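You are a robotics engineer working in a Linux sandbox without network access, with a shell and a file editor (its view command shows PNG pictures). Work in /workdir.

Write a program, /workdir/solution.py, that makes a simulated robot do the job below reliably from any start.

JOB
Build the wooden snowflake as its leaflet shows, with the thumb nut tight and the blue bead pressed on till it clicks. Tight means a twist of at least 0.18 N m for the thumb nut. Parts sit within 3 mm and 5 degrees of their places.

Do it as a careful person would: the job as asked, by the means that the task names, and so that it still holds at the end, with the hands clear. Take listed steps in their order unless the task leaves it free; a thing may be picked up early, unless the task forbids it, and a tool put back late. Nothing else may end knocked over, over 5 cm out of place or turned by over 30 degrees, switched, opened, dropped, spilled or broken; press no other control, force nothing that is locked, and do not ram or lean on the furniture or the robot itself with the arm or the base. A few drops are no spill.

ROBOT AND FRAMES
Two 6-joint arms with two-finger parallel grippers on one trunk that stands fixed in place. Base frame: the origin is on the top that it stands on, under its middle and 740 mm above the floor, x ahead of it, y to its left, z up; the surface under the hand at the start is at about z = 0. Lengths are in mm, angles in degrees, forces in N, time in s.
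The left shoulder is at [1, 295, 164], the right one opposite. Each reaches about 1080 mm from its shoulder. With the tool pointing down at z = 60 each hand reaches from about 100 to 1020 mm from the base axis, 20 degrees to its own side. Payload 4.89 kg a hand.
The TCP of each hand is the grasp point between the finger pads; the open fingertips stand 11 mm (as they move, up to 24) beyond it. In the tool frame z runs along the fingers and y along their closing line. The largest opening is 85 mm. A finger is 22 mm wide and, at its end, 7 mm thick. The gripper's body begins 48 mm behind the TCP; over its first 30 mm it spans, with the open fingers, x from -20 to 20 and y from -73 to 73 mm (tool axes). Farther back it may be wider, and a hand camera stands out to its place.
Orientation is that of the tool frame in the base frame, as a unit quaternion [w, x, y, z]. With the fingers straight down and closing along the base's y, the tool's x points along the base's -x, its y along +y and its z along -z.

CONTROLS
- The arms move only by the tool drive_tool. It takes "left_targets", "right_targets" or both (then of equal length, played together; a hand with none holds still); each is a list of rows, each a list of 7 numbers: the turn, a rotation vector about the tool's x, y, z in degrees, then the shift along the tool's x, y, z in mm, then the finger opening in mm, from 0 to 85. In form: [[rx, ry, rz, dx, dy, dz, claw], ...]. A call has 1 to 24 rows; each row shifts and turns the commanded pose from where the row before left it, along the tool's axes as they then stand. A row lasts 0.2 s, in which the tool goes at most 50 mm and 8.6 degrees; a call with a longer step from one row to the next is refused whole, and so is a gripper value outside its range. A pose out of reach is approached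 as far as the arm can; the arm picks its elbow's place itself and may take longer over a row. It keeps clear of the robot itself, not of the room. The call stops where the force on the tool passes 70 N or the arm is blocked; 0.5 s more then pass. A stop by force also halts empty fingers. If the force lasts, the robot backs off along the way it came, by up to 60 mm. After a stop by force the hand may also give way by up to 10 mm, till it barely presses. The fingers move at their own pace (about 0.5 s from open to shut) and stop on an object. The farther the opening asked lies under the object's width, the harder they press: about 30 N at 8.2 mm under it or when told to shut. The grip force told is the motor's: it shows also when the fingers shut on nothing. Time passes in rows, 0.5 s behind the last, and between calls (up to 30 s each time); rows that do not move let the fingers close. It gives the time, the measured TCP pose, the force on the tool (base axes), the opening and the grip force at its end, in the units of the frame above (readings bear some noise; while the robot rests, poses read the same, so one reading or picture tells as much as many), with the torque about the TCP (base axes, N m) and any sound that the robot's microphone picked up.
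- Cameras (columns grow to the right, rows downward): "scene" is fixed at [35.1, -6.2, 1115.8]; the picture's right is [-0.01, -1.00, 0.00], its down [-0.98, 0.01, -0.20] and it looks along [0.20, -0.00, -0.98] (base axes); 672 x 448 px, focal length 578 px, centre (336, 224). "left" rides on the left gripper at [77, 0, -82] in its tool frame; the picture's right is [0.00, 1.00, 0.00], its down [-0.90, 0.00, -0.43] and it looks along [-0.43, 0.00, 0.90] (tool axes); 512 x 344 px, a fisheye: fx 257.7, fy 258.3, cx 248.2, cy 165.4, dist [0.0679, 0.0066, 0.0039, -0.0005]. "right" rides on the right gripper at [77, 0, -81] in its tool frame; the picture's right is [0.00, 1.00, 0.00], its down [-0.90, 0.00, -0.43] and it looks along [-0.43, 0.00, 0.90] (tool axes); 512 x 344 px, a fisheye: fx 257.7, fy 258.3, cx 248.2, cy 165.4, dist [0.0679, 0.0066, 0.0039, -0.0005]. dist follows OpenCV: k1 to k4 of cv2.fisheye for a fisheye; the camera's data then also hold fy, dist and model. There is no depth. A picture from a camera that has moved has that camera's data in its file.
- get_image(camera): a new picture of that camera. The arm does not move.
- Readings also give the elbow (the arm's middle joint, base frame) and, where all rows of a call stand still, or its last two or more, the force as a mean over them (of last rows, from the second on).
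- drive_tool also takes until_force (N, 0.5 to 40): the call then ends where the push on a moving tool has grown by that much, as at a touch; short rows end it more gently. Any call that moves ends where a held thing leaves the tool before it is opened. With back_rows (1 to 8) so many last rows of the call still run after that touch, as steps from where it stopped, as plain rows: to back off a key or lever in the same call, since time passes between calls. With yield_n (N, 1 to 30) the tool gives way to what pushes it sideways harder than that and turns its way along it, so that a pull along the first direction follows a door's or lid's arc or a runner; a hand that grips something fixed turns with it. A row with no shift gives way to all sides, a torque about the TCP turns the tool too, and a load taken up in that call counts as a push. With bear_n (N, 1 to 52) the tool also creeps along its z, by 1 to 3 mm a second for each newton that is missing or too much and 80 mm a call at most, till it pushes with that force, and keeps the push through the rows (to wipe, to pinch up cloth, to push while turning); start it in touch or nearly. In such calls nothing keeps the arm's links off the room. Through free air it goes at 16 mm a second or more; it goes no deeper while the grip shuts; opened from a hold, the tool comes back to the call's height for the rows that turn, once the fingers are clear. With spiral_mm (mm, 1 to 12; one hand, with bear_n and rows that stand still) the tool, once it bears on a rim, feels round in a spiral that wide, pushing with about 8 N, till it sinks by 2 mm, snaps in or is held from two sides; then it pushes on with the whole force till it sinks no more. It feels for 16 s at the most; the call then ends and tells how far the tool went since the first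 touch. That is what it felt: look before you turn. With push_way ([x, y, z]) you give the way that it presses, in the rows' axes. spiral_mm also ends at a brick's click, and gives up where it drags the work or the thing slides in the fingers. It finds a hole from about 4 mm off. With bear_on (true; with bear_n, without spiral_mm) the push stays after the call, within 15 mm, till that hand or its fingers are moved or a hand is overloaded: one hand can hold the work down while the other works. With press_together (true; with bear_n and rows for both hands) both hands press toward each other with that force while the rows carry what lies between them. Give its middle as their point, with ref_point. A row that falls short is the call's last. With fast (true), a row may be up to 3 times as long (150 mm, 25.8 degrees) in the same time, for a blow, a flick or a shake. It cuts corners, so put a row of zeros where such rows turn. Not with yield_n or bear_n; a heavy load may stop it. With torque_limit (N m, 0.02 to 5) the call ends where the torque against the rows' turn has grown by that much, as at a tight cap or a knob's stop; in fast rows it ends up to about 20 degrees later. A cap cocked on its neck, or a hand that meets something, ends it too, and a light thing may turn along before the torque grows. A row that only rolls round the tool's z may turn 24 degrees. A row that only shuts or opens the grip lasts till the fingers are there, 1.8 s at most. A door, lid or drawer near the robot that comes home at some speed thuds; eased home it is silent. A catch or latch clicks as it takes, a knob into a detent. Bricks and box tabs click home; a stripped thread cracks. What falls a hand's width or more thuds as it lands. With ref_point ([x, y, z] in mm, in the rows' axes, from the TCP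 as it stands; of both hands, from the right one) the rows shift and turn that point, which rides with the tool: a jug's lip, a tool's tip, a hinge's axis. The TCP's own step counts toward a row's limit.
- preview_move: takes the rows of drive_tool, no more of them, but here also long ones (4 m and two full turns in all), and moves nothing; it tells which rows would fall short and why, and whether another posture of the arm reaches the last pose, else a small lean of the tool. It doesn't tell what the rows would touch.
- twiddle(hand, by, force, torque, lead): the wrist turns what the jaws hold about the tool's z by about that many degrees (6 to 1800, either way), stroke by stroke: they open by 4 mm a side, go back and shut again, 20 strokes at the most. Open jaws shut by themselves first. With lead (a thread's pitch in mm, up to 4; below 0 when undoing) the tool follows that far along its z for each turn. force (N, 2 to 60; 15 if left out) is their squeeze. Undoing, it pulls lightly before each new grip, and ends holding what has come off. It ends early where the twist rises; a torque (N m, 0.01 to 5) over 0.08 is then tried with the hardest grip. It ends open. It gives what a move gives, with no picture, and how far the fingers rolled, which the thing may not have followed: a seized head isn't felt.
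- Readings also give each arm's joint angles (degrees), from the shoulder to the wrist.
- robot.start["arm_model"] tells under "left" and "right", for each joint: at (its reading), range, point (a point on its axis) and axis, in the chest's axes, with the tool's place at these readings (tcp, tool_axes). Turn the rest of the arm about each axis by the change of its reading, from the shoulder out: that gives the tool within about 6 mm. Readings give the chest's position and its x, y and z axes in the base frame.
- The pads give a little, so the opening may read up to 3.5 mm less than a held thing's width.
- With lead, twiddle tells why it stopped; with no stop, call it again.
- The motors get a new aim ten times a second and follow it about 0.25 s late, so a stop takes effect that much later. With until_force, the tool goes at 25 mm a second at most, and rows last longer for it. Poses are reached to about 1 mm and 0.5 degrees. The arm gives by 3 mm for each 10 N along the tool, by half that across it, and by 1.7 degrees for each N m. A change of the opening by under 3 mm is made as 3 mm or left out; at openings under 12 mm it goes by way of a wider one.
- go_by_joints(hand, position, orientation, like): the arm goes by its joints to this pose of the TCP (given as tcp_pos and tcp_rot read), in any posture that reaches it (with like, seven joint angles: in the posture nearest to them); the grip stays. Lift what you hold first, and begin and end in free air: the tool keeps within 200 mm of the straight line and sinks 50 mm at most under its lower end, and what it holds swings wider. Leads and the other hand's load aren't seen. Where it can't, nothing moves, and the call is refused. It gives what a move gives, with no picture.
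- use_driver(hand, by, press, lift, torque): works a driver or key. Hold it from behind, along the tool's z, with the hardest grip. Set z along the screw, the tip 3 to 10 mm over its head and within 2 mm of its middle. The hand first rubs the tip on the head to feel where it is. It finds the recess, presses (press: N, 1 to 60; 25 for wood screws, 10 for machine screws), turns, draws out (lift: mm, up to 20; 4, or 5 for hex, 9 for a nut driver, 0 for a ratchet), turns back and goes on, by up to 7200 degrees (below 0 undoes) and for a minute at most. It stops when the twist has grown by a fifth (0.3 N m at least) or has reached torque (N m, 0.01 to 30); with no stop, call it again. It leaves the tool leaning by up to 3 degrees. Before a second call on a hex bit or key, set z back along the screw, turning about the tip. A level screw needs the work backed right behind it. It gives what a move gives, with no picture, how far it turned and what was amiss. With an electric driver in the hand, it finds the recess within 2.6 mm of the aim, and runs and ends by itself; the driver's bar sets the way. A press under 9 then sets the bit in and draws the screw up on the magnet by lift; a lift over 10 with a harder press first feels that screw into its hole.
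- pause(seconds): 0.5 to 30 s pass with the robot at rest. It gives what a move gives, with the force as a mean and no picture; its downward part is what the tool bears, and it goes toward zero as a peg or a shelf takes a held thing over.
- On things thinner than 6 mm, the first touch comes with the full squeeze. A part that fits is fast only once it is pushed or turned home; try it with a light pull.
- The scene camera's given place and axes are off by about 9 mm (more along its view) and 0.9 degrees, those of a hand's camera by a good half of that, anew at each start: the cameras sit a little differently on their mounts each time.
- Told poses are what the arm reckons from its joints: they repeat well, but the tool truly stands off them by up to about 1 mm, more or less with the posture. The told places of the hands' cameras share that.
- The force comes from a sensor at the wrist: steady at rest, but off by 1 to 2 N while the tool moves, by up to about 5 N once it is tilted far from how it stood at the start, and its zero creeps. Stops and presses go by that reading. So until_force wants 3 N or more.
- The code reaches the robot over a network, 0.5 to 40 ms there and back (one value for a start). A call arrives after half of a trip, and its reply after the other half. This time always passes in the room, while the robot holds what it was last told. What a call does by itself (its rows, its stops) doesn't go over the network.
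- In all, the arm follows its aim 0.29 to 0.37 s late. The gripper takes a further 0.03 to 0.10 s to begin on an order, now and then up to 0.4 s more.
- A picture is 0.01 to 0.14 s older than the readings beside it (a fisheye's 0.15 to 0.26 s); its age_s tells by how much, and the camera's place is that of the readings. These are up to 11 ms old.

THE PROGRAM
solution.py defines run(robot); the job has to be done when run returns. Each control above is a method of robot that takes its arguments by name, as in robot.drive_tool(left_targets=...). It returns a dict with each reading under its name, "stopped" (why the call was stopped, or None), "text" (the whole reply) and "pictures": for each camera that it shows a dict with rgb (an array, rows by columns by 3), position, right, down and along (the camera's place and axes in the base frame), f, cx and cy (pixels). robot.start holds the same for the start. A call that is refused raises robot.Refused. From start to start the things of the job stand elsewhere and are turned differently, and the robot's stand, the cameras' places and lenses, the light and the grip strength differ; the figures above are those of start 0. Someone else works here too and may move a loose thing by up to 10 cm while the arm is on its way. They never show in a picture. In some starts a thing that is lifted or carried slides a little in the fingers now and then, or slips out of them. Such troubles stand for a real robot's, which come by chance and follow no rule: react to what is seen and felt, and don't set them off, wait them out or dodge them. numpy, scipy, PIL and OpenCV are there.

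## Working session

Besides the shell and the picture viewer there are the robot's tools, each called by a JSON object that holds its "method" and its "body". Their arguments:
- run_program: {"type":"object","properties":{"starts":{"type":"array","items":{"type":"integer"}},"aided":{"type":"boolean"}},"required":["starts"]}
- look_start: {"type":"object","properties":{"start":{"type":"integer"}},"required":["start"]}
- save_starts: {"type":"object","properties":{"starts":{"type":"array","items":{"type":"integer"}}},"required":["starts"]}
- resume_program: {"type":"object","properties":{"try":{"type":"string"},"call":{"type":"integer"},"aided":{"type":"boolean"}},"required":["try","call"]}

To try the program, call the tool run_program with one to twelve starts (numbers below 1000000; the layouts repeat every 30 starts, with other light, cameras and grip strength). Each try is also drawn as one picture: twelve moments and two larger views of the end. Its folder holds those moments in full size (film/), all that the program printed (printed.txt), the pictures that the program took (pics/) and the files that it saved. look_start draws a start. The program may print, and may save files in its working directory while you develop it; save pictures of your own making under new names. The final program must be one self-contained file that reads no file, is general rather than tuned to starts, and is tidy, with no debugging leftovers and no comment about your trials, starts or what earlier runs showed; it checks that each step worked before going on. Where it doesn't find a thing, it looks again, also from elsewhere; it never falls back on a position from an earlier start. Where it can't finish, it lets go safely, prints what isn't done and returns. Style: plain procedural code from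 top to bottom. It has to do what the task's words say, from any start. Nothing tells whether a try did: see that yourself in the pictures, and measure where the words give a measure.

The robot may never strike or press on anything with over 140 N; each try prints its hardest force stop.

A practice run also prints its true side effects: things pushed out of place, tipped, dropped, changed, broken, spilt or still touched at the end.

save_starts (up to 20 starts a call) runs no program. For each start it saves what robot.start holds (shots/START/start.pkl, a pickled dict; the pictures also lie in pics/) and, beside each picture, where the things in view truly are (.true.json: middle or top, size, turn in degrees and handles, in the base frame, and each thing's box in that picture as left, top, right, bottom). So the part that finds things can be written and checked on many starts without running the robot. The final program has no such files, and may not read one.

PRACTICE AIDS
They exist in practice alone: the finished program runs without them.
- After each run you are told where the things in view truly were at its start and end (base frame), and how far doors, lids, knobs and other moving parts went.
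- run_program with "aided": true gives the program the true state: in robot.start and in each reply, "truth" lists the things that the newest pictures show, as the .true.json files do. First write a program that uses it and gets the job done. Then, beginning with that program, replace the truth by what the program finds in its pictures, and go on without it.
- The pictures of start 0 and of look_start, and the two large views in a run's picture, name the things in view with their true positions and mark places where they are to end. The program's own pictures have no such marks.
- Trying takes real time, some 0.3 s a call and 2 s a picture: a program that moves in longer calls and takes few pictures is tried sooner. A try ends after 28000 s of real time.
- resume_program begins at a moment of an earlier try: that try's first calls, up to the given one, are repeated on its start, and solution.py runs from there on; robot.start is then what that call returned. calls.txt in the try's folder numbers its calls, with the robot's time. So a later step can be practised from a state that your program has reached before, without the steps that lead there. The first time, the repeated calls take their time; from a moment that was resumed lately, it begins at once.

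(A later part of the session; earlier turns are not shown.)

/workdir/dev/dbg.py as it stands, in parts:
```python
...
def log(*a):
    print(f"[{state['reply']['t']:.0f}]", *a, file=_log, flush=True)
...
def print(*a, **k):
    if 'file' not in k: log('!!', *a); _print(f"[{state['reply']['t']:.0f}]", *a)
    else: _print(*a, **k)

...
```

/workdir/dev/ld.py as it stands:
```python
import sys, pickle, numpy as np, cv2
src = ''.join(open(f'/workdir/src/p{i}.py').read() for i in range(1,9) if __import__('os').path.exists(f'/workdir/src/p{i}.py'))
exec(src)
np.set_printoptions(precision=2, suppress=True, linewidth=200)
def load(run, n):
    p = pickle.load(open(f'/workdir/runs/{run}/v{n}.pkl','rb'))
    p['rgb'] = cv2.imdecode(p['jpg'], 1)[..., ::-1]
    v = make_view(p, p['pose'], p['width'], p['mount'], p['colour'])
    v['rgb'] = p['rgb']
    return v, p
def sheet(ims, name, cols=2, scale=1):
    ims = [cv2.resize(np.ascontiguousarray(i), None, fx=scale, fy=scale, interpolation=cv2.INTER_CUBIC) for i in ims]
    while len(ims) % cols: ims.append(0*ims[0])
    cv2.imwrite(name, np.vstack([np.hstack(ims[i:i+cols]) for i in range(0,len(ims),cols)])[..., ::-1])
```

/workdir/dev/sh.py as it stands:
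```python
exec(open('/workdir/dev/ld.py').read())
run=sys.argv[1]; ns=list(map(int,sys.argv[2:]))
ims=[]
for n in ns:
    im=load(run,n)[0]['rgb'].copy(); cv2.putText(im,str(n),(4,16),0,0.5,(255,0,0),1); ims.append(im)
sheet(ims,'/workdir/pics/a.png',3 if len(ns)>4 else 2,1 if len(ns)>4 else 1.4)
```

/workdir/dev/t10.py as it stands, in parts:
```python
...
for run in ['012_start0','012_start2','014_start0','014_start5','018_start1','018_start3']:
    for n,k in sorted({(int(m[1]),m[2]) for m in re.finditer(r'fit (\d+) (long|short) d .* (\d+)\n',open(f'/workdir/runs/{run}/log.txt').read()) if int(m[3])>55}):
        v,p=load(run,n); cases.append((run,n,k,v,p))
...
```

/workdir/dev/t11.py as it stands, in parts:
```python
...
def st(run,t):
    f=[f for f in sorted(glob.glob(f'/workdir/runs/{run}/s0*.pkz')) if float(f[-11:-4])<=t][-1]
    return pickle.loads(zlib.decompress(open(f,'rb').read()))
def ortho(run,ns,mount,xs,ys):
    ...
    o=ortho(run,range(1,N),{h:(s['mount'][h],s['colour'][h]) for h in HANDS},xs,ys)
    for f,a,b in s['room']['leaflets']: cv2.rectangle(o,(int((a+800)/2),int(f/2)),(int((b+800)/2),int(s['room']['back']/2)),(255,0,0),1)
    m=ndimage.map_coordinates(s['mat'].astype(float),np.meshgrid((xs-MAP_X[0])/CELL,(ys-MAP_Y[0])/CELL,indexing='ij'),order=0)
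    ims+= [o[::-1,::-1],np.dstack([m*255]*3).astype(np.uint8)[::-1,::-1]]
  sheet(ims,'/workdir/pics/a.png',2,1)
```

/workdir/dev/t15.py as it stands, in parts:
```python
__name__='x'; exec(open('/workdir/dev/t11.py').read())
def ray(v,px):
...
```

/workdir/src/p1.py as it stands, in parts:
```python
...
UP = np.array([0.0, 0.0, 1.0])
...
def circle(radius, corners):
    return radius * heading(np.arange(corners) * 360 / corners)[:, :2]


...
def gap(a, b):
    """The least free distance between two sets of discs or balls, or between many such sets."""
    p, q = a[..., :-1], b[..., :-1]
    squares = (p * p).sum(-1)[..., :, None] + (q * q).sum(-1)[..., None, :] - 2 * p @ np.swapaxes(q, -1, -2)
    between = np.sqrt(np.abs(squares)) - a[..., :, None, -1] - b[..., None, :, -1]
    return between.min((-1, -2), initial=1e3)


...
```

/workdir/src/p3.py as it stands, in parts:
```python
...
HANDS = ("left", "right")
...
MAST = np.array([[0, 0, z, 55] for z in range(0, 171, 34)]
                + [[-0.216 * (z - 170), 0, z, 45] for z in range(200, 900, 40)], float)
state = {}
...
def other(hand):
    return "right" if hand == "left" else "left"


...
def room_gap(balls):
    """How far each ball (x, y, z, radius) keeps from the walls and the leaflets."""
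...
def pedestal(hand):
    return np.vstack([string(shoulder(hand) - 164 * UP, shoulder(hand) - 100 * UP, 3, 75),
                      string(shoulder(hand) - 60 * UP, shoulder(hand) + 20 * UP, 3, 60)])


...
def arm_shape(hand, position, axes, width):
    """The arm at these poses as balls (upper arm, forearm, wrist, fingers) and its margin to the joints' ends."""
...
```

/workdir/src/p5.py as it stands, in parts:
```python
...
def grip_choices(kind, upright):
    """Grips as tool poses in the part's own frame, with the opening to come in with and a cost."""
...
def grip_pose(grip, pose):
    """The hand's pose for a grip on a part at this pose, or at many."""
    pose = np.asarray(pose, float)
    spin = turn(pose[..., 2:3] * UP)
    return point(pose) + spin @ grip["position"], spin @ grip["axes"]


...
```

{"method": "run_program", "body": {"starts": [0,1,2,3,4,5,6,7,8,9]}}

```text
start 0: the program ran to its end; ended at 98 s after 47 calls; force stops 0; side effects: none; picture: runs/020_start0/film.png
truly, at the start (base frame, mm): snowflake hub middle [204.0, 95.0, 25.0], turned 72.0 degrees; long snowflake arm middle [285.0, 280.0, 6.0], turned 3.0 degrees; short snowflake arm middle [126.0, -282.0, 6.0], turned 117.0 degrees; long snowflake arm middle [378.0, 181.0, 6.0], turned 25.0 degrees; short snowflake arm middle [439.0, -131.0, 6.0], turned -92.0 degrees; long snowflake arm middle [306.0, 422.0, 6.0], turned -63.0 degrees; short snowflake arm middle [241.0, -280.0, 6.0], turned -22.0 degrees; long snowflake arm middle [157.0, 316.0, 6.0], turned 109.0 degrees; short snowflake arm middle [339.0, -398.0, 6.0], turned 145.0 degrees; long snowflake arm middle [429.0, 273.0, 6.0], turned -7.0 degrees; short snowflake arm middle [348.0,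 -84.0, 6.0], turned 153.0 degrees; long snowflake arm middle [432.0, 337.0, 6.0], turned 5.0 degrees; short snowflake arm middle [394.0, 92.0, 6.0], turned 179.0 degrees; long snowflake arm middle [521.0, 399.0, 6.0], turned 1.0 degrees; short snowflake arm middle [312.0, -183.0, 6.0], turned 80.0 degrees; long snowflake arm middle [514.0, 476.0, 6.0], turned 16.0 degrees
truly, at the end (base frame, mm): snowflake hub middle [204.0, 95.0, 25.0], turned 72.0 degrees; long snowflake arm middle [285.0, 280.0, 6.0], turned 3.0 degrees; short snowflake arm middle [126.0, -282.0, 6.0], turned 117.0 degrees; long snowflake arm middle [378.0, 181.0, 6.0], turned 25.0 degrees; short snowflake arm middle [439.0, -131.0, 6.0], turned -92.0 degrees; long snowflake arm middle [306.0, 422.0, 6.0], turned -63.0 degrees; short snowflake arm middle [241.0, -280.0, 6.0], turned -22.0 degrees; long snowflake arm middle [157.0, 316.0, 6.0], turned 109.0 degrees; short snowflake arm middle [339.0, -398.0, 6.0], turned 145.0 degrees; long snowflake arm middle [429.0, 273.0, 6.0], turned -7.0 degrees; short snowflake arm middle [348.0, -84.0, 6.0], turned 153.0 degrees; long snowflake arm middle [432.0, 337.0, 6.0], turned 5.0 degrees; short snowflake arm middle [394.0, 92.0, 6.0], turned 179.0 degrees; long snowflake arm middle [521.0, 399.0, 6.0], turned 1.0 degrees; short snowflake arm middle [312.0, -183.0, 6.0], turned 80.0 degrees; long snowflake arm middle [514.0, 476.0, 6.0], turned 16.0 degrees

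start 1: the program ran to its end; ended at 81 s after 41 calls; force stops 0; side effects: none; picture: runs/020_start1/film.png
truly, at the start (base frame, mm): snowflake hub middle [290.0, -103.0, 25.0], turned 92.0 degrees; long snowflake arm middle [132.0, 15.0, 6.0], turned -40.0 degrees; short snowflake arm middle [281.0, -514.0, 6.0], turned 14.0 degrees; long snowflake arm middle [282.0, 35.0, 6.0], turned 20.0 degrees; short snowflake arm middle [186.0, -297.0, 6.0], turned 141.0 degrees; long snowflake arm middle [306.0, 205.0, 6.0], turned -11.0 degrees; short snowflake arm middle [283.0, -286.0, 6.0], turned 12.0 degrees; long snowflake arm middle [155.0, 207.0, 6.0], turned 109.0 degrees; short snowflake arm middle [347.0, -368.0, 6.0], turned 169.0 degrees; long snowflake arm middle [472.0, -266.0, 6.0], turned -64.0 degrees; short snowflake arm middle [445.0, -624.0, 6.0], turned -153.0 degrees; long snowflake arm middle [428.0, 66.0, 6.0], turned 4.0 degrees; short snowflake arm middle [168.0, -618.0, 6.0], turned 56.0 degrees; long snowflake arm middle [448.0, -45.0, 6.0], turned 60.0 degrees; short snowflake arm middle [262.0, -202.0, 6.0], turned 3.0 degrees; long snowflake arm middle [521.0, 182.0, 6.0], turned 126.0 degrees
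truly, at the end (base frame, mm): snowflake hub middle [290.0, -103.0, 25.0], turned 92.0 degrees; long snowflake arm middle [132.0, 15.0, 6.0], turned -40.0 degrees; short snowflake arm middle [281.0, -514.0, 6.0], turned 14.0 degrees; long snowflake arm middle [282.0, 35.0, 6.0], turned 20.0 degrees; short snowflake arm middle [186.0, -297.0, 6.0], turned 141.0 degrees; long snowflake arm middle [306.0, 205.0, 6.0], turned -11.0 degrees; short snowflake arm middle [283.0, -286.0, 6.0], turned 12.0 degrees; long snowflake arm middle [155.0, 207.0, 6.0], turned 109.0 degrees; short snowflake arm middle [347.0, -368.0, 6.0], turned 169.0 degrees; long snowflake arm middle [472.0, -266.0, 6.0], turned -64.0 degrees; short snowflake arm middle [445.0, -624.0, 6.0], turned -153.0 degrees; long snowflake arm middle [428.0, 66.0, 6.0], turned 4.0 degrees; short snowflake arm middle [168.0, -618.0, 6.0], turned 56.0 degrees; long snowflake arm middle [448.0, -45.0, 6.0], turned 60.0 degrees; short snowflake arm middle [262.0, -202.0, 6.0], turned 3.0 degrees; long snowflake arm middle [521.0, 182.0, 6.0], turned 126.0 degrees

start 2: the program ran to its end; ended at 82 s after 43 calls; force stops 0; side effects: none; picture: runs/020_start2/film.png
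truly, at the start (base frame, mm): snowflake hub middle [405.0, 18.0, 25.0], turned -79.0 degrees; long snowflake arm middle [204.0, 225.0, 6.0], turned 167.0 degrees; short snowflake arm middle [204.0, -125.0, 6.0], turned -17.0 degrees; long snowflake arm middle [204.0, 457.0, 6.0], turned -170.0 degrees; short snowflake arm middle [320.0, -476.0, 6.0], turned -47.0 degrees; long snowflake arm middle [200.0, 316.0, 6.0], turned 22.0 degrees; short snowflake arm middle [266.0, 52.0, 6.0], turned 136.0 degrees; long snowflake arm middle [444.0, 163.0, 6.0], turned 21.0 degrees; short snowflake arm middle [225.0, -361.0, 6.0], turned -62.0 degrees; long snowflake arm middle [164.0, 131.0, 6.0], turned -168.0 degrees; short snowflake arm middle [482.0, -384.0, 6.0], turned 158.0 degrees; long snowflake arm middle [491.0, 288.0, 6.0], turned -168.0 degrees; short snowflake arm middle [164.0, -209.0, 6.0], turned -156.0 degrees; long snowflake arm middle [501.0, 363.0, 6.0], turned 12.0 degrees; short snowflake arm middle [574.0, -332.0, 6.0], turned 171.0 degrees; long snowflake arm middle [525.0, 453.0, 6.0], turned 169.0 degrees
truly, at the end (base frame, mm): snowflake hub middle [405.0, 18.0, 25.0], turned -79.0 degrees; long snowflake arm middle [204.0, 225.0, 6.0], turned 167.0 degrees; short snowflake arm middle [204.0, -125.0, 6.0], turned -17.0 degrees; long snowflake arm middle [204.0, 457.0, 6.0], turned -170.0 degrees; short snowflake arm middle [320.0, -476.0, 6.0], turned -47.0 degrees; long snowflake arm middle [200.0, 316.0, 6.0], turned 22.0 degrees; short snowflake arm middle [266.0, 52.0, 6.0], turned 136.0 degrees; long snowflake arm middle [444.0, 163.0, 6.0], turned 21.0 degrees; short snowflake arm middle [225.0, -361.0, 6.0], turned -62.0 degrees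; long snowflake arm middle [164.0, 131.0, 6.0], turned -168.0 degrees; short snowflake arm middle [482.0, -384.0, 6.0], turned 158.0 degrees; long snowflake arm middle [491.0, 288.0, 6.0], turned -168.0 degrees; short snowflake arm middle [164.0, -209.0, 6.0], turned -156.0 degrees; long snowflake arm middle [501.0, 363.0, 6.0], turned 12.0 degrees; short snowflake arm middle [574.0, -332.0, 6.0], turned 171.0 degrees; long snowflake arm middle [525.0, 453.0, 6.0], turned 169.0 degrees

start 3: the program ran to its end; ended at 84 s after 44 calls; force stops 0; side effects: none; picture: runs/020_start3/film.png
truly, at the start (base frame, mm): snowflake hub middle [324.0, 77.0, 25.0], turned 177.0 degrees; long snowflake arm middle [368.0, 215.0, 6.0], turned -7.0 degrees; short snowflake arm middle [279.0, -160.0, 6.0], turned 69.0 degrees; long snowflake arm middle [197.0, 342.0, 6.0], turned -12.0 degrees; short snowflake arm middle [272.0, -356.0, 6.0], turned -12.0 degrees; long snowflake arm middle [288.0, 415.0, 6.0], turned -3.0 degrees; short snowflake arm middle [523.0, -403.0, 6.0], turned -107.0 degrees; long snowflake arm middle [156.0, 205.0, 6.0], turned -80.0 degrees; short snowflake arm middle [378.0, -272.0, 6.0], turned -74.0 degrees; long snowflake arm middle [475.0, 215.0, 6.0], turned -102.0 degrees; short snowflake arm middle [193.0, 78.0, 6.0], turned -122.0 degrees; long snowflake arm middle [365.0, 289.0, 6.0], turned -7.0 degrees; short snowflake arm middle [361.0, -162.0, 6.0], turned -167.0 degrees; long snowflake arm middle [272.0, 483.0, 6.0], turned -171.0 degrees; short snowflake arm middle [608.0, -324.0, 6.0], turned 148.0 degrees; long snowflake arm middle [556.0, 430.0, 6.0], turned -125.0 degrees
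truly, at the end (base frame, mm): snowflake hub middle [324.0, 77.0, 25.0], turned 177.0 degrees; long snowflake arm middle [368.0, 215.0, 6.0], turned -7.0 degrees; short snowflake arm middle [279.0, -160.0, 6.0], turned 69.0 degrees; long snowflake arm middle [197.0, 342.0, 6.0], turned -12.0 degrees; short snowflake arm middle [272.0, -356.0, 6.0], turned -12.0 degrees; long snowflake arm middle [288.0, 415.0, 6.0], turned -3.0 degrees; short snowflake arm middle [523.0, -403.0, 6.0], turned -107.0 degrees; long snowflake arm middle [156.0, 205.0, 6.0], turned -80.0 degrees; long snowflake arm middle [475.0, 215.0, 6.0], turned -102.0 degrees; short snowflake arm middle [193.0, 78.0, 6.0], turned -122.0 degrees; long snowflake arm middle [365.0, 289.0, 6.0], turned -7.0 degrees; short snowflake arm middle [361.0, -162.0, 6.0], turned -167.0 degrees; long snowflake arm middle [272.0, 483.0, 6.0], turned -171.0 degrees; short snowflake arm middle [608.0, -324.0, 6.0], turned 148.0 degrees; long snowflake arm middle [556.0, 430.0, 6.0], turned -125.0 degrees; short snowflake arm middle [365.0, -56.0, 6.0], turned -67.0 degrees

start 4: the program ran to its end; ended at 75 s after 40 calls; force stops 0; side effects: none; picture: runs/020_start4/film.png
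truly, at the start (base frame, mm): snowflake hub middle [409.0, 58.0, 25.0], turned -174.0 degrees; long snowflake arm middle [121.0, 27.0, 6.0], turned 100.0 degrees; short snowflake arm middle [421.0, -373.0, 6.0], turned -35.0 degrees; long snowflake arm middle [266.0, 268.0, 6.0], turned 111.0 degrees; short snowflake arm middle [284.0, 100.0, 6.0], turned 138.0 degrees; long snowflake arm middle [223.0, 456.0, 6.0], turned 2.0 degrees; short snowflake arm middle [271.0, -68.0, 6.0], turned 99.0 degrees; long snowflake arm middle [441.0, 588.0, 6.0], turned -93.0 degrees; short snowflake arm middle [364.0, -60.0, 6.0], turned -9.0 degrees; long snowflake arm middle [415.0, 223.0, 6.0], turned 72.0 degrees; short snowflake arm middle [280.0, 26.0, 6.0], turned -179.0 degrees; long snowflake arm middle [528.0, 338.0, 6.0], turned -22.0 degrees; short snowflake arm middle [247.0, -206.0, 6.0], turned 64.0 degrees; long snowflake arm middle [76.0, 263.0, 6.0], turned 121.0 degrees; short snowflake arm middle [524.0, -404.0, 6.0], turned 59.0 degrees; long snowflake arm middle [381.0, 466.0, 6.0], turned 34.0 degrees
truly, at the end (base frame, mm): snowflake hub middle [409.0, 58.0, 25.0], turned -174.0 degrees; long snowflake arm middle [121.0, 27.0, 6.0], turned 100.0 degrees; short snowflake arm middle [421.0, -373.0, 6.0], turned -35.0 degrees; long snowflake arm middle [266.0, 268.0, 6.0], turned 111.0 degrees; short snowflake arm middle [284.0, 100.0, 6.0], turned 138.0 degrees; long snowflake arm middle [223.0, 456.0, 6.0], turned 2.0 degrees; short snowflake arm middle [271.0, -68.0, 6.0], turned 99.0 degrees; long snowflake arm middle [441.0, 588.0, 6.0], turned -93.0 degrees; short snowflake arm middle [364.0, -60.0, 6.0], turned -9.0 degrees; long snowflake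 arm middle [415.0, 223.0, 6.0], turned 72.0 degrees; short snowflake arm middle [280.0, 26.0, 6.0], turned -179.0 degrees; long snowflake arm middle [528.0, 338.0, 6.0], turned -22.0 degrees; short snowflake arm middle [247.0, -206.0, 6.0], turned 64.0 degrees; long snowflake arm middle [76.0, 263.0, 6.0], turned 121.0 degrees; short snowflake arm middle [524.0, -404.0, 6.0], turned 59.0 degrees; long snowflake arm middle [381.0, 466.0, 6.0], turned 34.0 degrees

start 5: the program ran to its end; ended at 122 s after 62 calls; force stops 0; side effects: none; picture: runs/020_start5/film.png
truly, at the start (base frame, mm): snowflake hub middle [409.0, 119.0, 25.0], turned -83.0 degrees; long snowflake arm middle [222.0, -51.0, 6.0], turned 62.0 degrees; short snowflake arm middle [336.0, -14.0, 6.0], turned -156.0 degrees; long snowflake arm middle [250.0, 234.0, 6.0], turned -173.0 degrees; short snowflake arm middle [485.0, -35.0, 6.0], turned 24.0 degrees; long snowflake arm middle [193.0, 324.0, 6.0], turned -31.0 degrees; short snowflake arm middle [374.0, -284.0, 6.0], turned -120.0 degrees; long snowflake arm middle [298.0, 448.0, 6.0], turned -12.0 degrees; short snowflake arm middle [275.0, -284.0, 6.0], turned -42.0 degrees; long snowflake arm middle [333.0, 310.0, 6.0], turned 166.0 degrees; long snowflake arm middle [155.0, 70.0, 6.0], turned 176.0 degrees; short snowflake arm middle [322.0, -386.0, 6.0], turned 164.0 degrees; long snowflake arm middle [488.0, 353.0, 6.0], turned -174.0 degrees; short snowflake arm middle [603.0, -406.0, 6.0], turned 125.0 degrees; long snowflake arm middle [543.0, 438.0, 6.0], turned 8.0 degrees; short snowflake arm middle [474.0, -115.0, 6.0], turned -107.0 degrees
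truly, at the end (base frame, mm): snowflake hub middle [409.0, 119.0, 25.0], turned -83.0 degrees; long snowflake arm middle [222.0, -51.0, 6.0], turned 62.0 degrees; short snowflake arm middle [336.0, -14.0, 6.0], turned -156.0 degrees; long snowflake arm middle [250.0, 234.0, 6.0], turned -173.0 degrees; short snowflake arm middle [485.0, -35.0, 6.0], turned 24.0 degrees; long snowflake arm middle [193.0, 324.0, 6.0], turned -31.0 degrees; short snowflake arm middle [374.0, -284.0, 6.0], turned -120.0 degrees; long snowflake arm middle [298.0, 448.0, 6.0], turned -12.0 degrees; short snowflake arm middle [275.0, -284.0, 6.0], turned -42.0 degrees; long snowflake arm middle [333.0, 310.0, 6.0], turned 166.0 degrees; short snowflake arm middle [34.0, -160.0, 6.0], turned -77.0 degrees; long snowflake arm middle [155.0, 70.0, 6.0], turned 176.0 degrees; short snowflake arm middle [322.0, -386.0, 6.0], turned 164.0 degrees; long snowflake arm middle [488.0, 353.0, 6.0], turned -174.0 degrees; short snowflake arm middle [603.0, -406.0, 6.0], turned 125.0 degrees; long snowflake arm middle [543.0, 438.0, 6.0], turned 8.0 degrees

start 6: the program ran to its end; ended at 92 s after 47 calls; force stops 0; side effects: none; picture: runs/020_start6/film.png
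truly, at the start (base frame, mm): snowflake hub middle [430.0, 18.0, 25.0], turned -29.0 degrees; long snowflake arm middle [253.0, 235.0, 6.0], turned 0.0 degrees; short snowflake arm middle [289.0, -9.0, 6.0], turned -94.0 degrees; long snowflake arm middle [212.0, 307.0, 6.0], turned 179.0 degrees; short snowflake arm middle [182.0, -207.0, 6.0], turned 143.0 degrees; long snowflake arm middle [200.0, 374.0, 6.0], turned -8.0 degrees; short snowflake arm middle [331.0, -167.0, 6.0], turned 57.0 degrees; long snowflake arm middle [184.0, 100.0, 6.0], turned -92.0 degrees; short snowflake arm middle [405.0, -316.0, 6.0], turned 28.0 degrees; long snowflake arm middle [356.0, 196.0, 6.0], turned 99.0 degrees; short snowflake arm middle [425.0, -176.0, 6.0], turned 170.0 degrees; long snowflake arm middle [557.0, 332.0, 6.0], turned -152.0 degrees; short snowflake arm middle [271.0, -283.0, 6.0], turned 30.0 degrees; long snowflake arm middle [445.0, 191.0, 6.0], turned -113.0 degrees; short snowflake arm middle [576.0, -298.0, 6.0], turned 124.0 degrees; long snowflake arm middle [380.0, 412.0, 6.0], turned 107.0 degrees
truly, at the end (base frame, mm): snowflake hub middle [430.0, 18.0, 25.0], turned -29.0 degrees; long snowflake arm middle [253.0, 235.0, 6.0], turned 0.0 degrees; short snowflake arm middle [289.0, -9.0, 6.0], turned -94.0 degrees; long snowflake arm middle [212.0, 307.0, 6.0], turned 179.0 degrees; short snowflake arm middle [182.0, -207.0, 6.0], turned 143.0 degrees; long snowflake arm middle [200.0, 374.0, 6.0], turned -8.0 degrees; short snowflake arm middle [331.0, -167.0, 6.0], turned 57.0 degrees; long snowflake arm middle [184.0, 100.0, 6.0], turned -92.0 degrees; short snowflake arm middle [405.0, -316.0, 6.0], turned 28.0 degrees; long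 snowflake arm middle [356.0, 196.0, 6.0], turned 99.0 degrees; short snowflake arm middle [425.0, -176.0, 6.0], turned 170.0 degrees; long snowflake arm middle [557.0, 332.0, 6.0], turned -152.0 degrees; short snowflake arm middle [271.0, -283.0, 6.0], turned 30.0 degrees; long snowflake arm middle [445.0, 191.0, 6.0], turned -113.0 degrees; short snowflake arm middle [576.0, -298.0, 6.0], turned 124.0 degrees; long snowflake arm middle [380.0, 412.0, 6.0], turned 107.0 degrees

start 7: the program ran to its end; ended at 123 s after 63 calls; force stops 0; side effects: none; picture: runs/020_start7/film.png
truly, at the start (base frame, mm): snowflake hub middle [200.0, -46.0, 25.0], turned -66.0 degrees; long snowflake arm middle [218.0, 237.0, 6.0], turned -159.0 degrees; short snowflake arm middle [446.0, -144.0, 6.0], turned -29.0 degrees; long snowflake arm middle [321.0, 102.0, 6.0], turned 7.0 degrees; short snowflake arm middle [235.0, -181.0, 6.0], turned 166.0 degrees; long snowflake arm middle [285.0, 312.0, 6.0], turned 1.0 degrees; short snowflake arm middle [360.0, -160.0, 6.0], turned -86.0 degrees; long snowflake arm middle [230.0, 406.0, 6.0], turned 13.0 degrees; short snowflake arm middle [308.0, -349.0, 6.0], turned -160.0 degrees; long snowflake arm middle [469.0, 149.0, 6.0], turned 4.0 degrees; short snowflake arm middle [461.0, -533.0, 6.0], turned -63.0 degrees; long snowflake arm middle [390.0, -51.0, 6.0], turned 174.0 degrees; short snowflake arm middle [276.0, -460.0, 6.0], turned -82.0 degrees; long snowflake arm middle [425.0, 239.0, 6.0], turned -40.0 degrees; short snowflake arm middle [297.0, -279.0, 6.0], turned 156.0 degrees; long snowflake arm middle [537.0, 387.0, 6.0], turned -17.0 degrees
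truly, at the end (base frame, mm): snowflake hub middle [133.0, -84.0, 25.0], turned -67.0 degrees; long snowflake arm middle [218.0, 237.0, 6.0], turned -159.0 degrees; short snowflake arm middle [446.0, -144.0, 6.0], turned -29.0 degrees; long snowflake arm middle [321.0, 102.0, 6.0], turned 7.0 degrees; short snowflake arm middle [235.0, -181.0, 6.0], turned 166.0 degrees; long snowflake arm middle [285.0, 312.0, 6.0], turned 1.0 degrees; short snowflake arm middle [360.0, -160.0, 6.0], turned -86.0 degrees; long snowflake arm middle [230.0, 406.0, 6.0], turned 13.0 degrees; short snowflake arm middle [308.0, -349.0, 6.0], turned -160.0 degrees; long snowflake arm middle [469.0, 149.0, 6.0], turned 4.0 degrees; short snowflake arm middle [461.0, -533.0, 6.0], turned -63.0 degrees; long snowflake arm middle [390.0, -51.0, 6.0], turned 174.0 degrees; short snowflake arm middle [276.0, -460.0, 6.0], turned -82.0 degrees; long snowflake arm middle [425.0, 239.0, 6.0], turned -40.0 degrees; short snowflake arm middle [297.0, -279.0, 6.0], turned 156.0 degrees; long snowflake arm middle [537.0, 387.0, 6.0], turned -17.0 degrees
[30] calibrate: the views of the hub do not agree

start 8: the program ran to its end; ended at 84 s after 45 calls; force stops 0; side effects: none; picture: runs/020_start8/film.png
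truly, at the start (base frame, mm): snowflake hub middle [236.0, -54.0, 25.0], turned 93.0 degrees; long snowflake arm middle [316.0, 158.0, 6.0], turned 136.0 degrees; short snowflake arm middle [340.0, -308.0, 6.0], turned 104.0 degrees; long snowflake arm middle [210.0, 277.0, 6.0], turned -11.0 degrees; short snowflake arm middle [430.0, -243.0, 6.0], turned 69.0 degrees; long snowflake arm middle [265.0, 353.0, 6.0], turned 6.0 degrees; short snowflake arm middle [557.0, -476.0, 6.0], turned -97.0 degrees; long snowflake arm middle [201.0, 455.0, 6.0], turned -162.0 degrees; short snowflake arm middle [270.0, -180.0, 6.0], turned -43.0 degrees; long snowflake arm middle [539.0, 301.0, 6.0], turned 179.0 degrees; short snowflake arm middle [191.0, -446.0, 6.0], turned 128.0 degrees; long snowflake arm middle [454.0, 181.0, 6.0], turned -177.0 degrees; short snowflake arm middle [492.0, -142.0, 6.0], turned 94.0 degrees; long snowflake arm middle [434.0, 356.0, 6.0], turned 1.0 degrees; short snowflake arm middle [470.0, -430.0, 6.0], turned 103.0 degrees; long snowflake arm middle [589.0, 400.0, 6.0], turned 142.0 degrees
truly, at the end (base frame, mm): snowflake hub middle [236.0, -54.0, 25.0], turned 93.0 degrees; long snowflake arm middle [316.0, 158.0, 6.0], turned 136.0 degrees; short snowflake arm middle [340.0, -308.0, 6.0], turned 104.0 degrees; long snowflake arm middle [210.0, 277.0, 6.0], turned -11.0 degrees; short snowflake arm middle [430.0, -243.0, 6.0], turned 69.0 degrees; long snowflake arm middle [265.0, 353.0, 6.0], turned 6.0 degrees; short snowflake arm middle [557.0, -476.0, 6.0], turned -97.0 degrees; long snowflake arm middle [201.0, 455.0, 6.0], turned -162.0 degrees; short snowflake arm middle [270.0, -180.0, 6.0], turned -43.0 degrees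; long snowflake arm middle [539.0, 301.0, 6.0], turned 179.0 degrees; short snowflake arm middle [191.0, -446.0, 6.0], turned 128.0 degrees; long snowflake arm middle [454.0, 181.0, 6.0], turned -177.0 degrees; short snowflake arm middle [492.0, -142.0, 6.0], turned 94.0 degrees; long snowflake arm middle [434.0, 356.0, 6.0], turned 1.0 degrees; short snowflake arm middle [470.0, -430.0, 6.0], turned 103.0 degrees; long snowflake arm middle [589.0, 400.0, 6.0], turned 142.0 degrees

start 9: the program ran to its end; ended at 260 s after 120 calls; force stops 0; side effects: none; picture: runs/020_start9/film.png
truly, at the start (base frame, mm): snowflake hub middle [338.0, -102.0, 25.0], turned -163.0 degrees; long snowflake arm middle [250.0, 152.0, 6.0], turned 3.0 degrees; short snowflake arm middle [207.0, 39.0, 6.0], turned 122.0 degrees; long snowflake arm middle [437.0, 265.0, 6.0], turned -3.0 degrees; short snowflake arm middle [508.0, -376.0, 6.0], turned -44.0 degrees; long snowflake arm middle [252.0, 266.0, 6.0], turned 4.0 degrees; short snowflake arm middle [227.0, -427.0, 6.0], turned 137.0 degrees; long snowflake arm middle [117.0, 276.0, 6.0], turned 30.0 degrees; short snowflake arm middle [415.0, -372.0, 6.0], turned 156.0 degrees; long snowflake arm middle [460.0, 74.0, 6.0], turned -66.0 degrees; short snowflake arm middle [287.0, -226.0, 6.0], turned -179.0 degrees; long snowflake arm middle [416.0, 191.0, 6.0], turned 11.0 degrees; short snowflake arm middle [161.0, -106.0, 6.0], turned -171.0 degrees; long snowflake arm middle [581.0, 229.0, 6.0], turned -114.0 degrees; short snowflake arm middle [238.0, -566.0, 6.0], turned 169.0 degrees; long snowflake arm middle [400.0, 356.0, 6.0], turned 14.0 degrees
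truly, at the end (base frame, mm): snowflake hub middle [338.0, -102.0, 25.0], turned -163.0 degrees; long snowflake arm middle [250.0, 152.0, 6.0], turned 3.0 degrees; short snowflake arm middle [207.0, 39.0, 6.0], turned 122.0 degrees; long snowflake arm middle [437.0, 265.0, 6.0], turned -3.0 degrees; short snowflake arm middle [508.0, -376.0, 6.0], turned -44.0 degrees; long snowflake arm middle [252.0, 266.0, 6.0], turned 4.0 degrees; short snowflake arm middle [227.0, -427.0, 6.0], turned 137.0 degrees; long snowflake arm middle [117.0, 276.0, 6.0], turned 30.0 degrees; short snowflake arm middle [415.0, -372.0, 6.0], turned 156.0 degrees; long snowflake arm middle [460.0, 74.0, 6.0], turned -66.0 degrees; short snowflake arm middle [287.0, -226.0, 6.0], turned -179.0 degrees; long snowflake arm middle [416.0, 191.0, 6.0], turned 11.0 degrees; short snowflake arm middle [161.0, -106.0, 6.0], turned -171.0 degrees; long snowflake arm middle [581.0, 229.0, 6.0], turned -114.0 degrees; short snowflake arm middle [238.0, -566.0, 6.0], turned 169.0 degrees; long snowflake arm middle [400.0, 356.0, 6.0], turned 14.0 degrees
[216] search: not found: nut
```

```bash
cd /workdir && cat > dev/t16.py <<'E'
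__name__='x'; exec(open('/workdir/dev/t11.py').read())
ims=[]
for run in sys.argv[1:]:
    s=st(run,300 if run[:3]=='020' else 140); xs,ys=np.arange(-100,800,4.),np.arange(-1000,1000,4.)
    N=len([l for l in open(f'/workdir/runs/{run}/log.txt') if ' obs ' in l and float(l[1:l.index(']')])<300])
    N=max(int(l.split()[2]) for l in open(f'/workdir/runs/{run}/log.txt') if ' obs ' in l and float(l[1:l.index(']')])<(300 if run[:3]=='020' else 140))
    o=ortho(run,range(1,N+1),{h:(s['mount'][h],s['colour'][h]) for h in HANDS},xs,ys)
    for t in s['things']:
        if t['kind'] in('nut','bead','cover'): print(run,t['kind'],t['pose'][:2].round(),end='; '); cv2.circle(o,(int((t['pose'][1]+1000)/4),int((t['pose'][0]+100)/4)),8,(255,0,0),1)
    print(s['room']['back'],s['room']['right'],np.array(s['room']['leaflets']).tolist())
    ims+= [o[::-1,::-1]]
sheet(ims,'/workdir/pics/a.png',3,1)
E
python dev/t16.py 020_start{0,1,2,3,4,5,6,7,8,9} 019_start10 019_start12
```

```text
020_start0 cover [ 561. -229.]; 020_start0 nut [ 266. -402.]; 020_start0 bead [ 243. -220.]; 745.0 -535.0 [[515.0, -1305.0, -535.0], [535.0, -135.0, 315.0], [545.0, 575.0, 1095.0]]
020_start1 cover [ 437. -503.]; 020_start1 nut [ 473. -405.]; 020_start1 bead [ 619. -451.]; 745.0 -785.0 [[515.0, -1305.0, -735.0], [545.0, -355.0, 85.0], [545.0, 325.0, 1095.0]]
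020_start2 cover [ 427. -176.]; 020_start2 nut [ 298. -218.]; 020_start2 bead [ 327. -299.]; 745.0 -585.0 [[515.0, -1305.0, -585.0], [545.0, -235.0, 195.0], [545.0, 525.0, 1095.0]]
020_start3 cover [ 495. -210.]; 020_start3 bead [ 656. -254.]; 020_start3 nut [204. -15.]; 745.0 -535.0 [[515.0, -1305.0, -535.0], [555.0, -175.0, 275.0], [545.0, 575.0, 1095.0]]
020_start4 cover [ 420. -171.]; 020_start4 nut [ 298. -316.]; 020_start4 bead [ 169. -386.]; 695.0 -535.0 [[465.0, -1305.0, -535.0], [495.0, -145.0, 335.0], [495.0, 575.0, 1095.0]]
020_start5 cover [ 488. -297.]; 020_start5 nut [ 464. -407.]; 020_start5 bead [ 643. -243.]; 745.0 -585.0 [[515.0, -1305.0, -585.0], [555.0, -195.0, 265.0], [545.0, 525.0, 1095.0]]
020_start6 cover [ 389. -478.]; 020_start6 nut [  78. -183.]; 020_start6 bead [ 418. -258.]; 745.0 -585.0 [[515.0, -1305.0, -585.0], [545.0, -225.0, 235.0], [545.0, 525.0, 1095.0]]
020_start7 cover [ 469. -298.]; 020_start7 bead [ 399. -426.]; 020_start7 nut [ 575. -488.]; 745.0 -635.0 [[515.0, -1305.0, -635.0], [555.0, -245.0, 175.0], [545.0, 475.0, 1095.0]]
020_start8 cover [ 612. -354.]; 020_start8 bead [504. -15.]; 020_start8 nut [476.  42.]; 745.0 -585.0 [[515.0, -1305.0, -585.0], [555.0, -235.0, 225.0], [545.0, 525.0, 1095.0]]
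020_start9 cover [ 513. -551.]; 020_start9 nut [ 688. -386.]; 020_start9 bead [ 474. -224.]; 745.0 -685.0 [[515.0, -1305.0, -685.0], [535.0, -315.0, 115.0], [545.0, 425.0, 955.0]]
019_start10 cover [ 440. -631.]; 019_start10 nut [ 394. -892.]; 019_start10 bead [ 568. -761.]; 745.0 -985.0 [[515.0, -1305.0, -985.0], [545.0, -595.0, -165.0], [545.0, 125.0, 575.0], [515.0, 715.0, 1095.0]]
019_start12 nut [ 411. -264.]; 019_start12 cover [ 416. -126.]; 019_start12 bead [ 496. -233.]; 745.0 -685.0 [[515.0, -1305.0, -655.0], [535.0, -315.0, 115.0], [545.0, 425.0, 1095.0]]
```

View /workdir/pics/a.png

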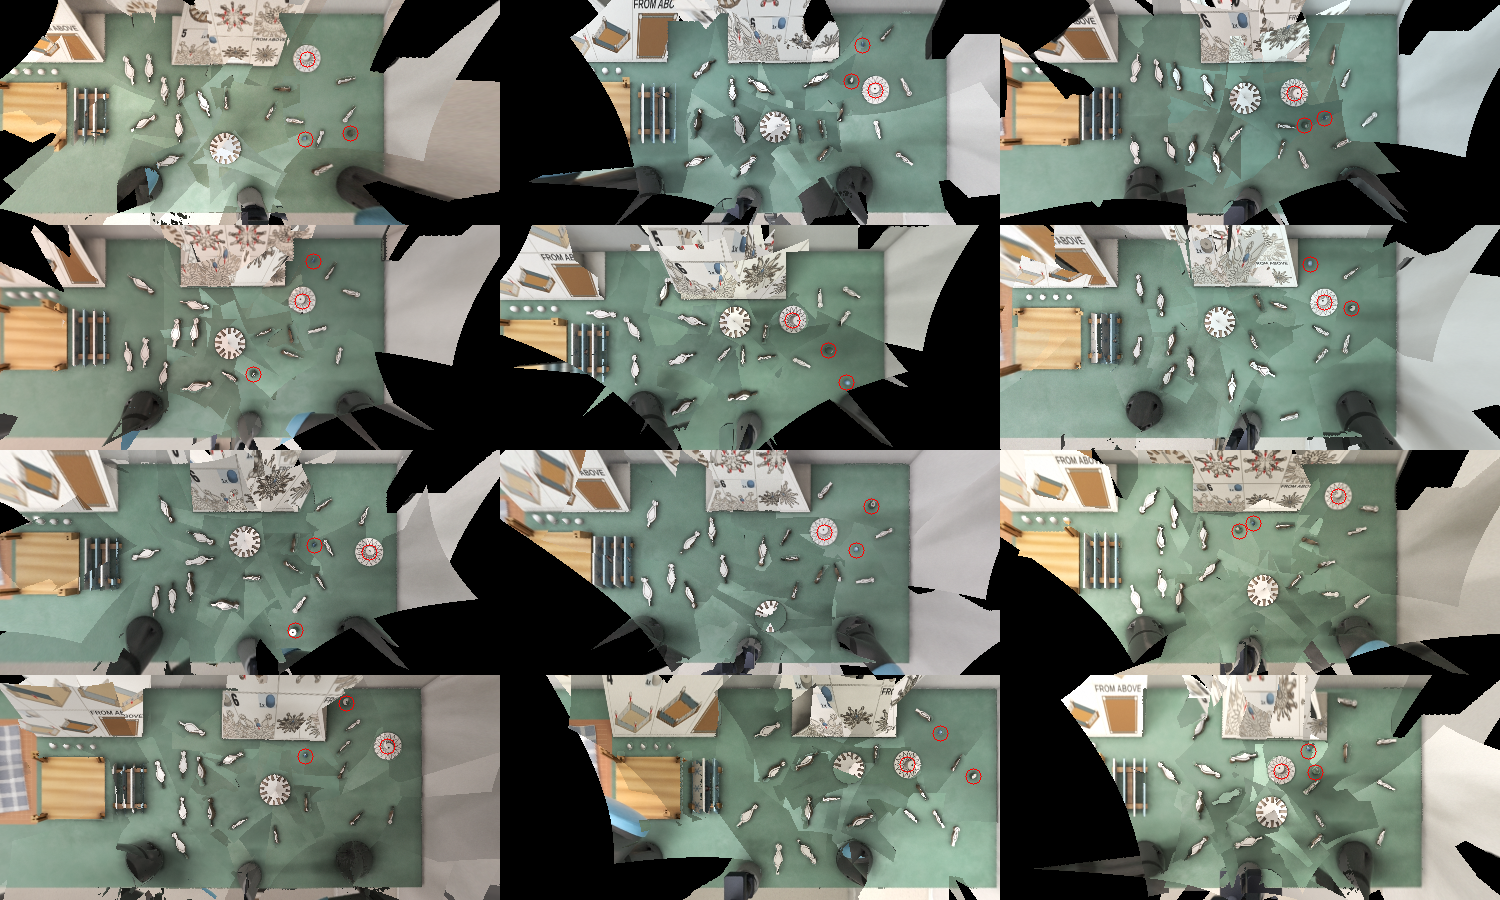

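```bash
cd /workdir && cat > dev/t17.py <<'E'
import cv2,numpy as np,json
im=cv2.imread('shots/25/pics/000_scene.png'); j=json.load(open('shots/25/pics/000_scene.json')); print(j)
cv2.imwrite('pics/a.png',cv2.resize(im[290:448,30:290],None,fx=4,fy=4,interpolation=cv2.INTER_CUBIC))
E
python dev/t17.py
```

```text
{'position': [-409.6, 1350.1, 1037.4], 'right': [-0.877, -0.4804, 0.0], 'down': [-0.2602, 0.4749, -0.8407], 'along': [0.4039, -0.7373, -0.5415], 'f': 615.4, 'cx': 336.0, 'cy': 224.0, 'age_s': 0.046}
```

View /workdir/pics/a.png

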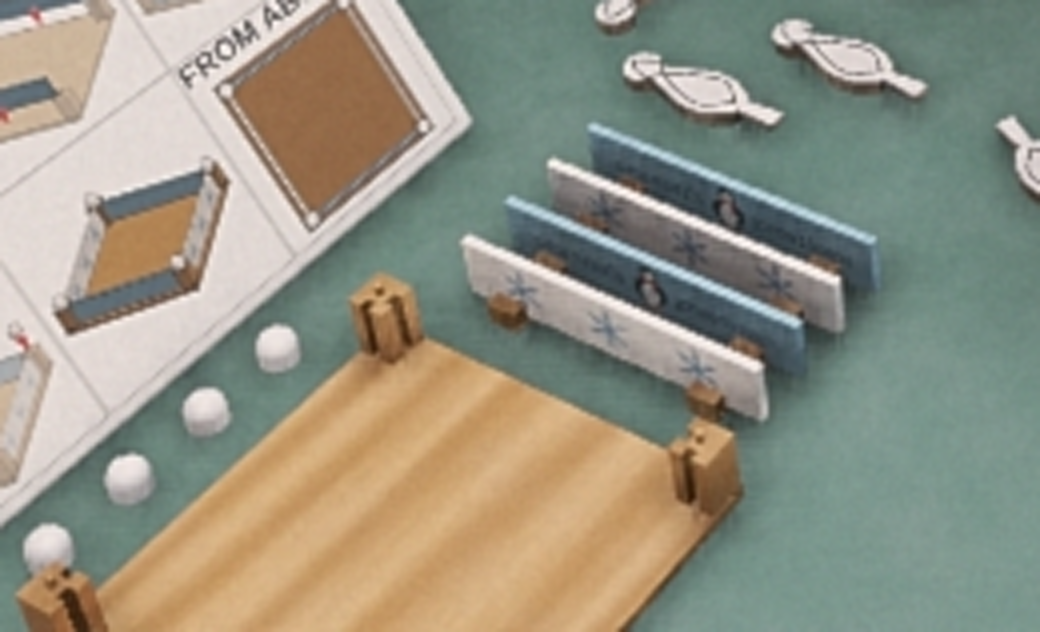

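```bash
cd /workdir && cat > dev/t18.py <<'E'
__name__='x'; exec(open('/workdir/dev/t11.py').read())
state.update(st('020_start8',300)); print(state['parking']['right'][0])
def terms(hand, position, axes, width=85.0, neighbour=None):
    upper, fore, distal, fingers, margin = arm_shape(hand, position, axes, width)
    links = np.concatenate([upper, fore, distal], -2); whole = np.concatenate([links, fingers], -2)
    beside = arm_shape(other(hand), *(neighbour or state["parking"][other(hand)]), 85.0)[:4]
    return np.array([margin, gap(distal, upper) - 38, gap(fingers, upper) - 25, gap(distal, pedestal(hand)) - 42, gap(fingers, pedestal(hand)) - 15,
        gap(whole, np.vstack(beside)) - 25,gap(whole, pedestal(other(hand))) - 25, gap(whole, MAST) - 20, room_gap(links).min(-1) - 14, room_gap(fingers).min(-1) - 3, (links[..., 2] - links[..., 3]).min(-1) - 22])
pose=np.array([191,-446,128.])
for h in HANDS:
    R=[]
    for g in grip_choices('short',False):
        p,a=grip_pose(g,pose); t=np.minimum(terms(h,p,a,g['open']),terms(h,p+40*UP,a,g['open'])); R.append((t.min(),g['along'],g['open'],a[:,2].round(2),t.round()))
    for r in sorted(R,key=lambda r:-r[0])[:8:2]: print(h,*r)
E
python dev/t18.py
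```

```text
[ 473.62 -347.07  420.  ]
left -4.150577375282694 0 81.7 [-0.53 -0.41 -0.74] [135. 259. 446. 549. 707.  31.  -4.  29.  90.  93.  17.]
left -4.795938044327698 0 81.7 [-0.39 -0.31 -0.87] [180. 259. 448. 569. 711.  22.  -5.  10.  83.  89.  24.]
left -15.998926746352296 27.5 33.5 [-0.35  0.05 -0.94] [ 28. 259. 419. 633. 732.  34.  -7. -16.  57. 120.  30.]
left -16.000627355646074 -28 23 [-0.19 -0.15 -0.97] [ 30. 259. 471. 621. 776.  46.  23. -16.  32.  89.  28.]
right -0.26897442373808644 0 81.7 [-0.53 -0.41 -0.74] [ 16.  13.  29.  -0.   6. 390. 540. 136.  69.  93.  17.]
right -12.815436383898145 0 22.6 [-0.35  0.05 -0.94] [-13.   1.  31. -11.  27. 277. 487.   9.  35. 102.  29.]
right -15.919875916540263 -28 23 [-0.35  0.05 -0.94] [-16.  19.  56.   6.  50. 290. 525.  53.  13.  80.  29.]
right -18.26191597301056 0 29.6 [-0.31  0.39 -0.87] [  7.  -8.  16.   3.  23. 286. 536. 101. -18.  85.  20.]
```

```bash
cd /workdir/runs && grep -B6 -A3 "left the tool" 018_start4/log.txt | grep -v " fit " | cut -c1-230 | head -24; grep site 018_start4/log.txt | cut -c1-80; cd ..; python dev/sh.py 018_start4 21 22 23 24 25 26; grep -c . runs/018_start4/calls.txt; grep -n -i "left the tool" runs/018_start4/calls.txt | cut -c1-200; head -5 runs/018_start4/calls.txt | cut -c1-200
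```

```text
[123]   drive right [300.7  85.8 103. ] [-0.3 -0.1 -0.2] ['head pan, tilt: [13.5, 62.7]']
[124] obs 20 right [247. 132. 174.] seen lsss list bchllllllllnssssssss
[126]   drive right [263.9 117.5  56.4] [ 0.  -0.1  0. ] ['head pan, tilt: [13.5, 62.7]']
[129]   drive right [263.7 117.5  27.4] [0.  0.3 0.1] ['head pan, tilt: [13.5, 62.7]']
[129]   drive right [263.6 117.8  26.5] [-0.4  0.2  0.1] ['head pan, tilt: [13.5, 62.7]']
[130]   drive right [263.6 117.8  26.5] [-0.2 -0.1  0.4] ['head pan, tilt: [13.5, 62.7]']
[132]   drive right [263.8 117.5  56. ] [-0.2  0.2 -0.9] ['head pan, tilt: [13.5, 62.7]', 'stopped in row 3 (right hand): the held thing left the tool; the commanded pose is now the measured one']
[132] !! fit_arm: the short part slipped out
[133]   drive right [263.8 117.5  55.9] [-0.4  0.3 -0.6] ['head pan, tilt: [13.5, 62.7]']
[134]   drive right [263.7 117.5  97.9] [-0.3  0.1  0.1] ['head pan, tilt: [13.5, 62.7]']
[102] site [325.    25.     4.88] [400.5   28.37   4.88] {'back': np.float64(695
269
1 3.7 s drive_tool
2 7.5 s drive_tool
3 8.6 s pause
4 8.6 s get_image
5 11.4 s drive_tool
```

View /workdir/pics/a.png

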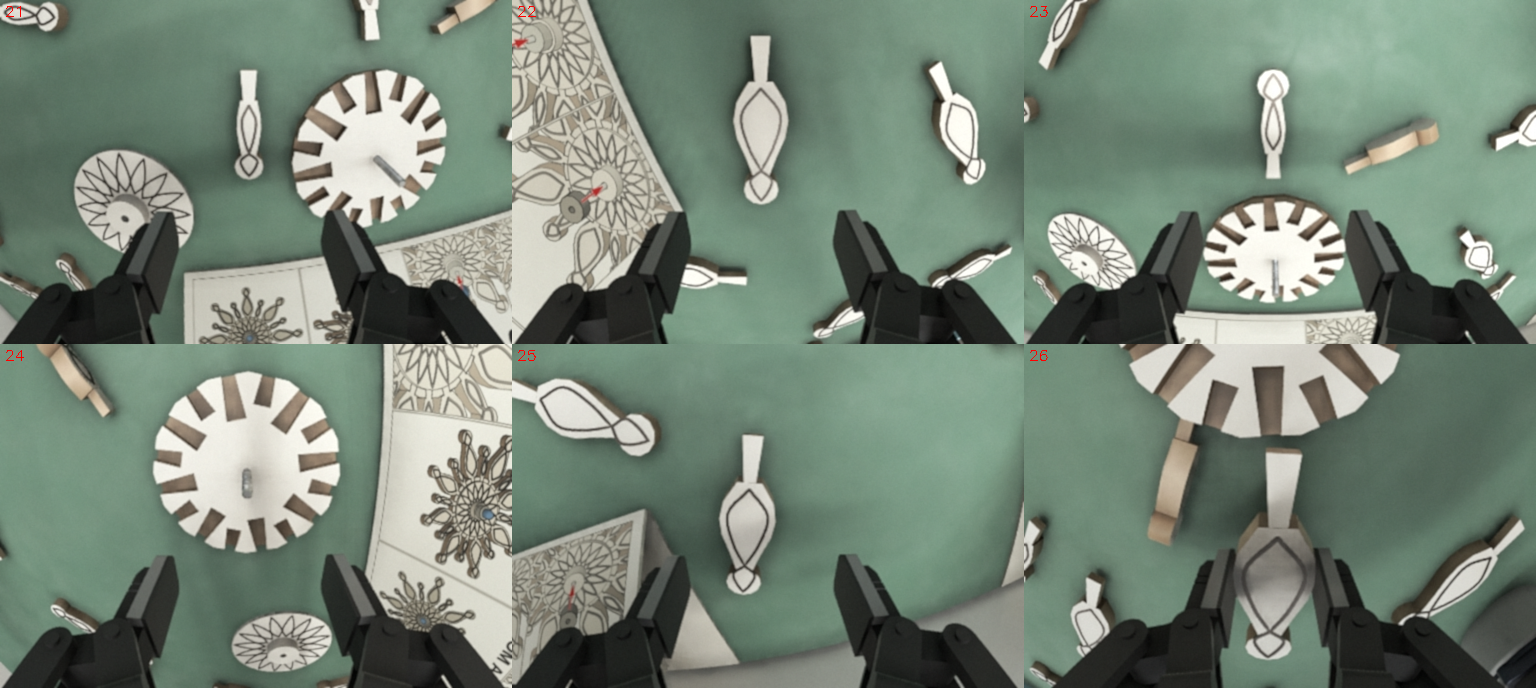

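```bash
cd /workdir && grep "obs\|!!" runs/019_start9/log.txt | sed -n '38,52p' | cut -c1-90; python dev/sh.py 019_start9 42 43 44 45 46 47
```

```text
[256] obs 35 right [345. -86. 132.] seen  list bchllllllnssssssss
[267] obs 37 right [386. 268. 180.] seen lll list bchllllllnssssssss
[278] obs 38 right [ 367. -145.  133.] seen  list bchlllllnssssssss
[289] obs 40 right [442. 121. 182.] seen l list bchlllllnssssssss
[300] !! fit_arm: the right hand was stopped on its way
[305] obs 41 right [ 256. -242.  376.] seen ssssb list bchllllnssssssss
[310] obs 42 right [ 505. -163.  230.] seen sssb list bchllllnssssssss
[320] obs 43 left [434. 229. 327.] seen llll list bchllllnssssssss
[324] obs 44 left [271. 473. 320.] seen  list bchllllnssssssss
[334] obs 45 right [ 396. -247.  321.] seen ssnb list bchllllnssssssss
[338] obs 46 right [ 563. -434.  347.] seen ssssssnb list bchllllnssssssss
[348] obs 47 left [239. 130. 283.] seen ll list bchllllnssssssss
[354] obs 48 left [492. 666. 348.] seen  list bchllllnssssssss
[359] obs 49 left [ 78. 758. 265.] seen  list bchllllnssssssss
[366] obs 50 left [524. 137. 264.] seen  list bchllllnssssssss
```

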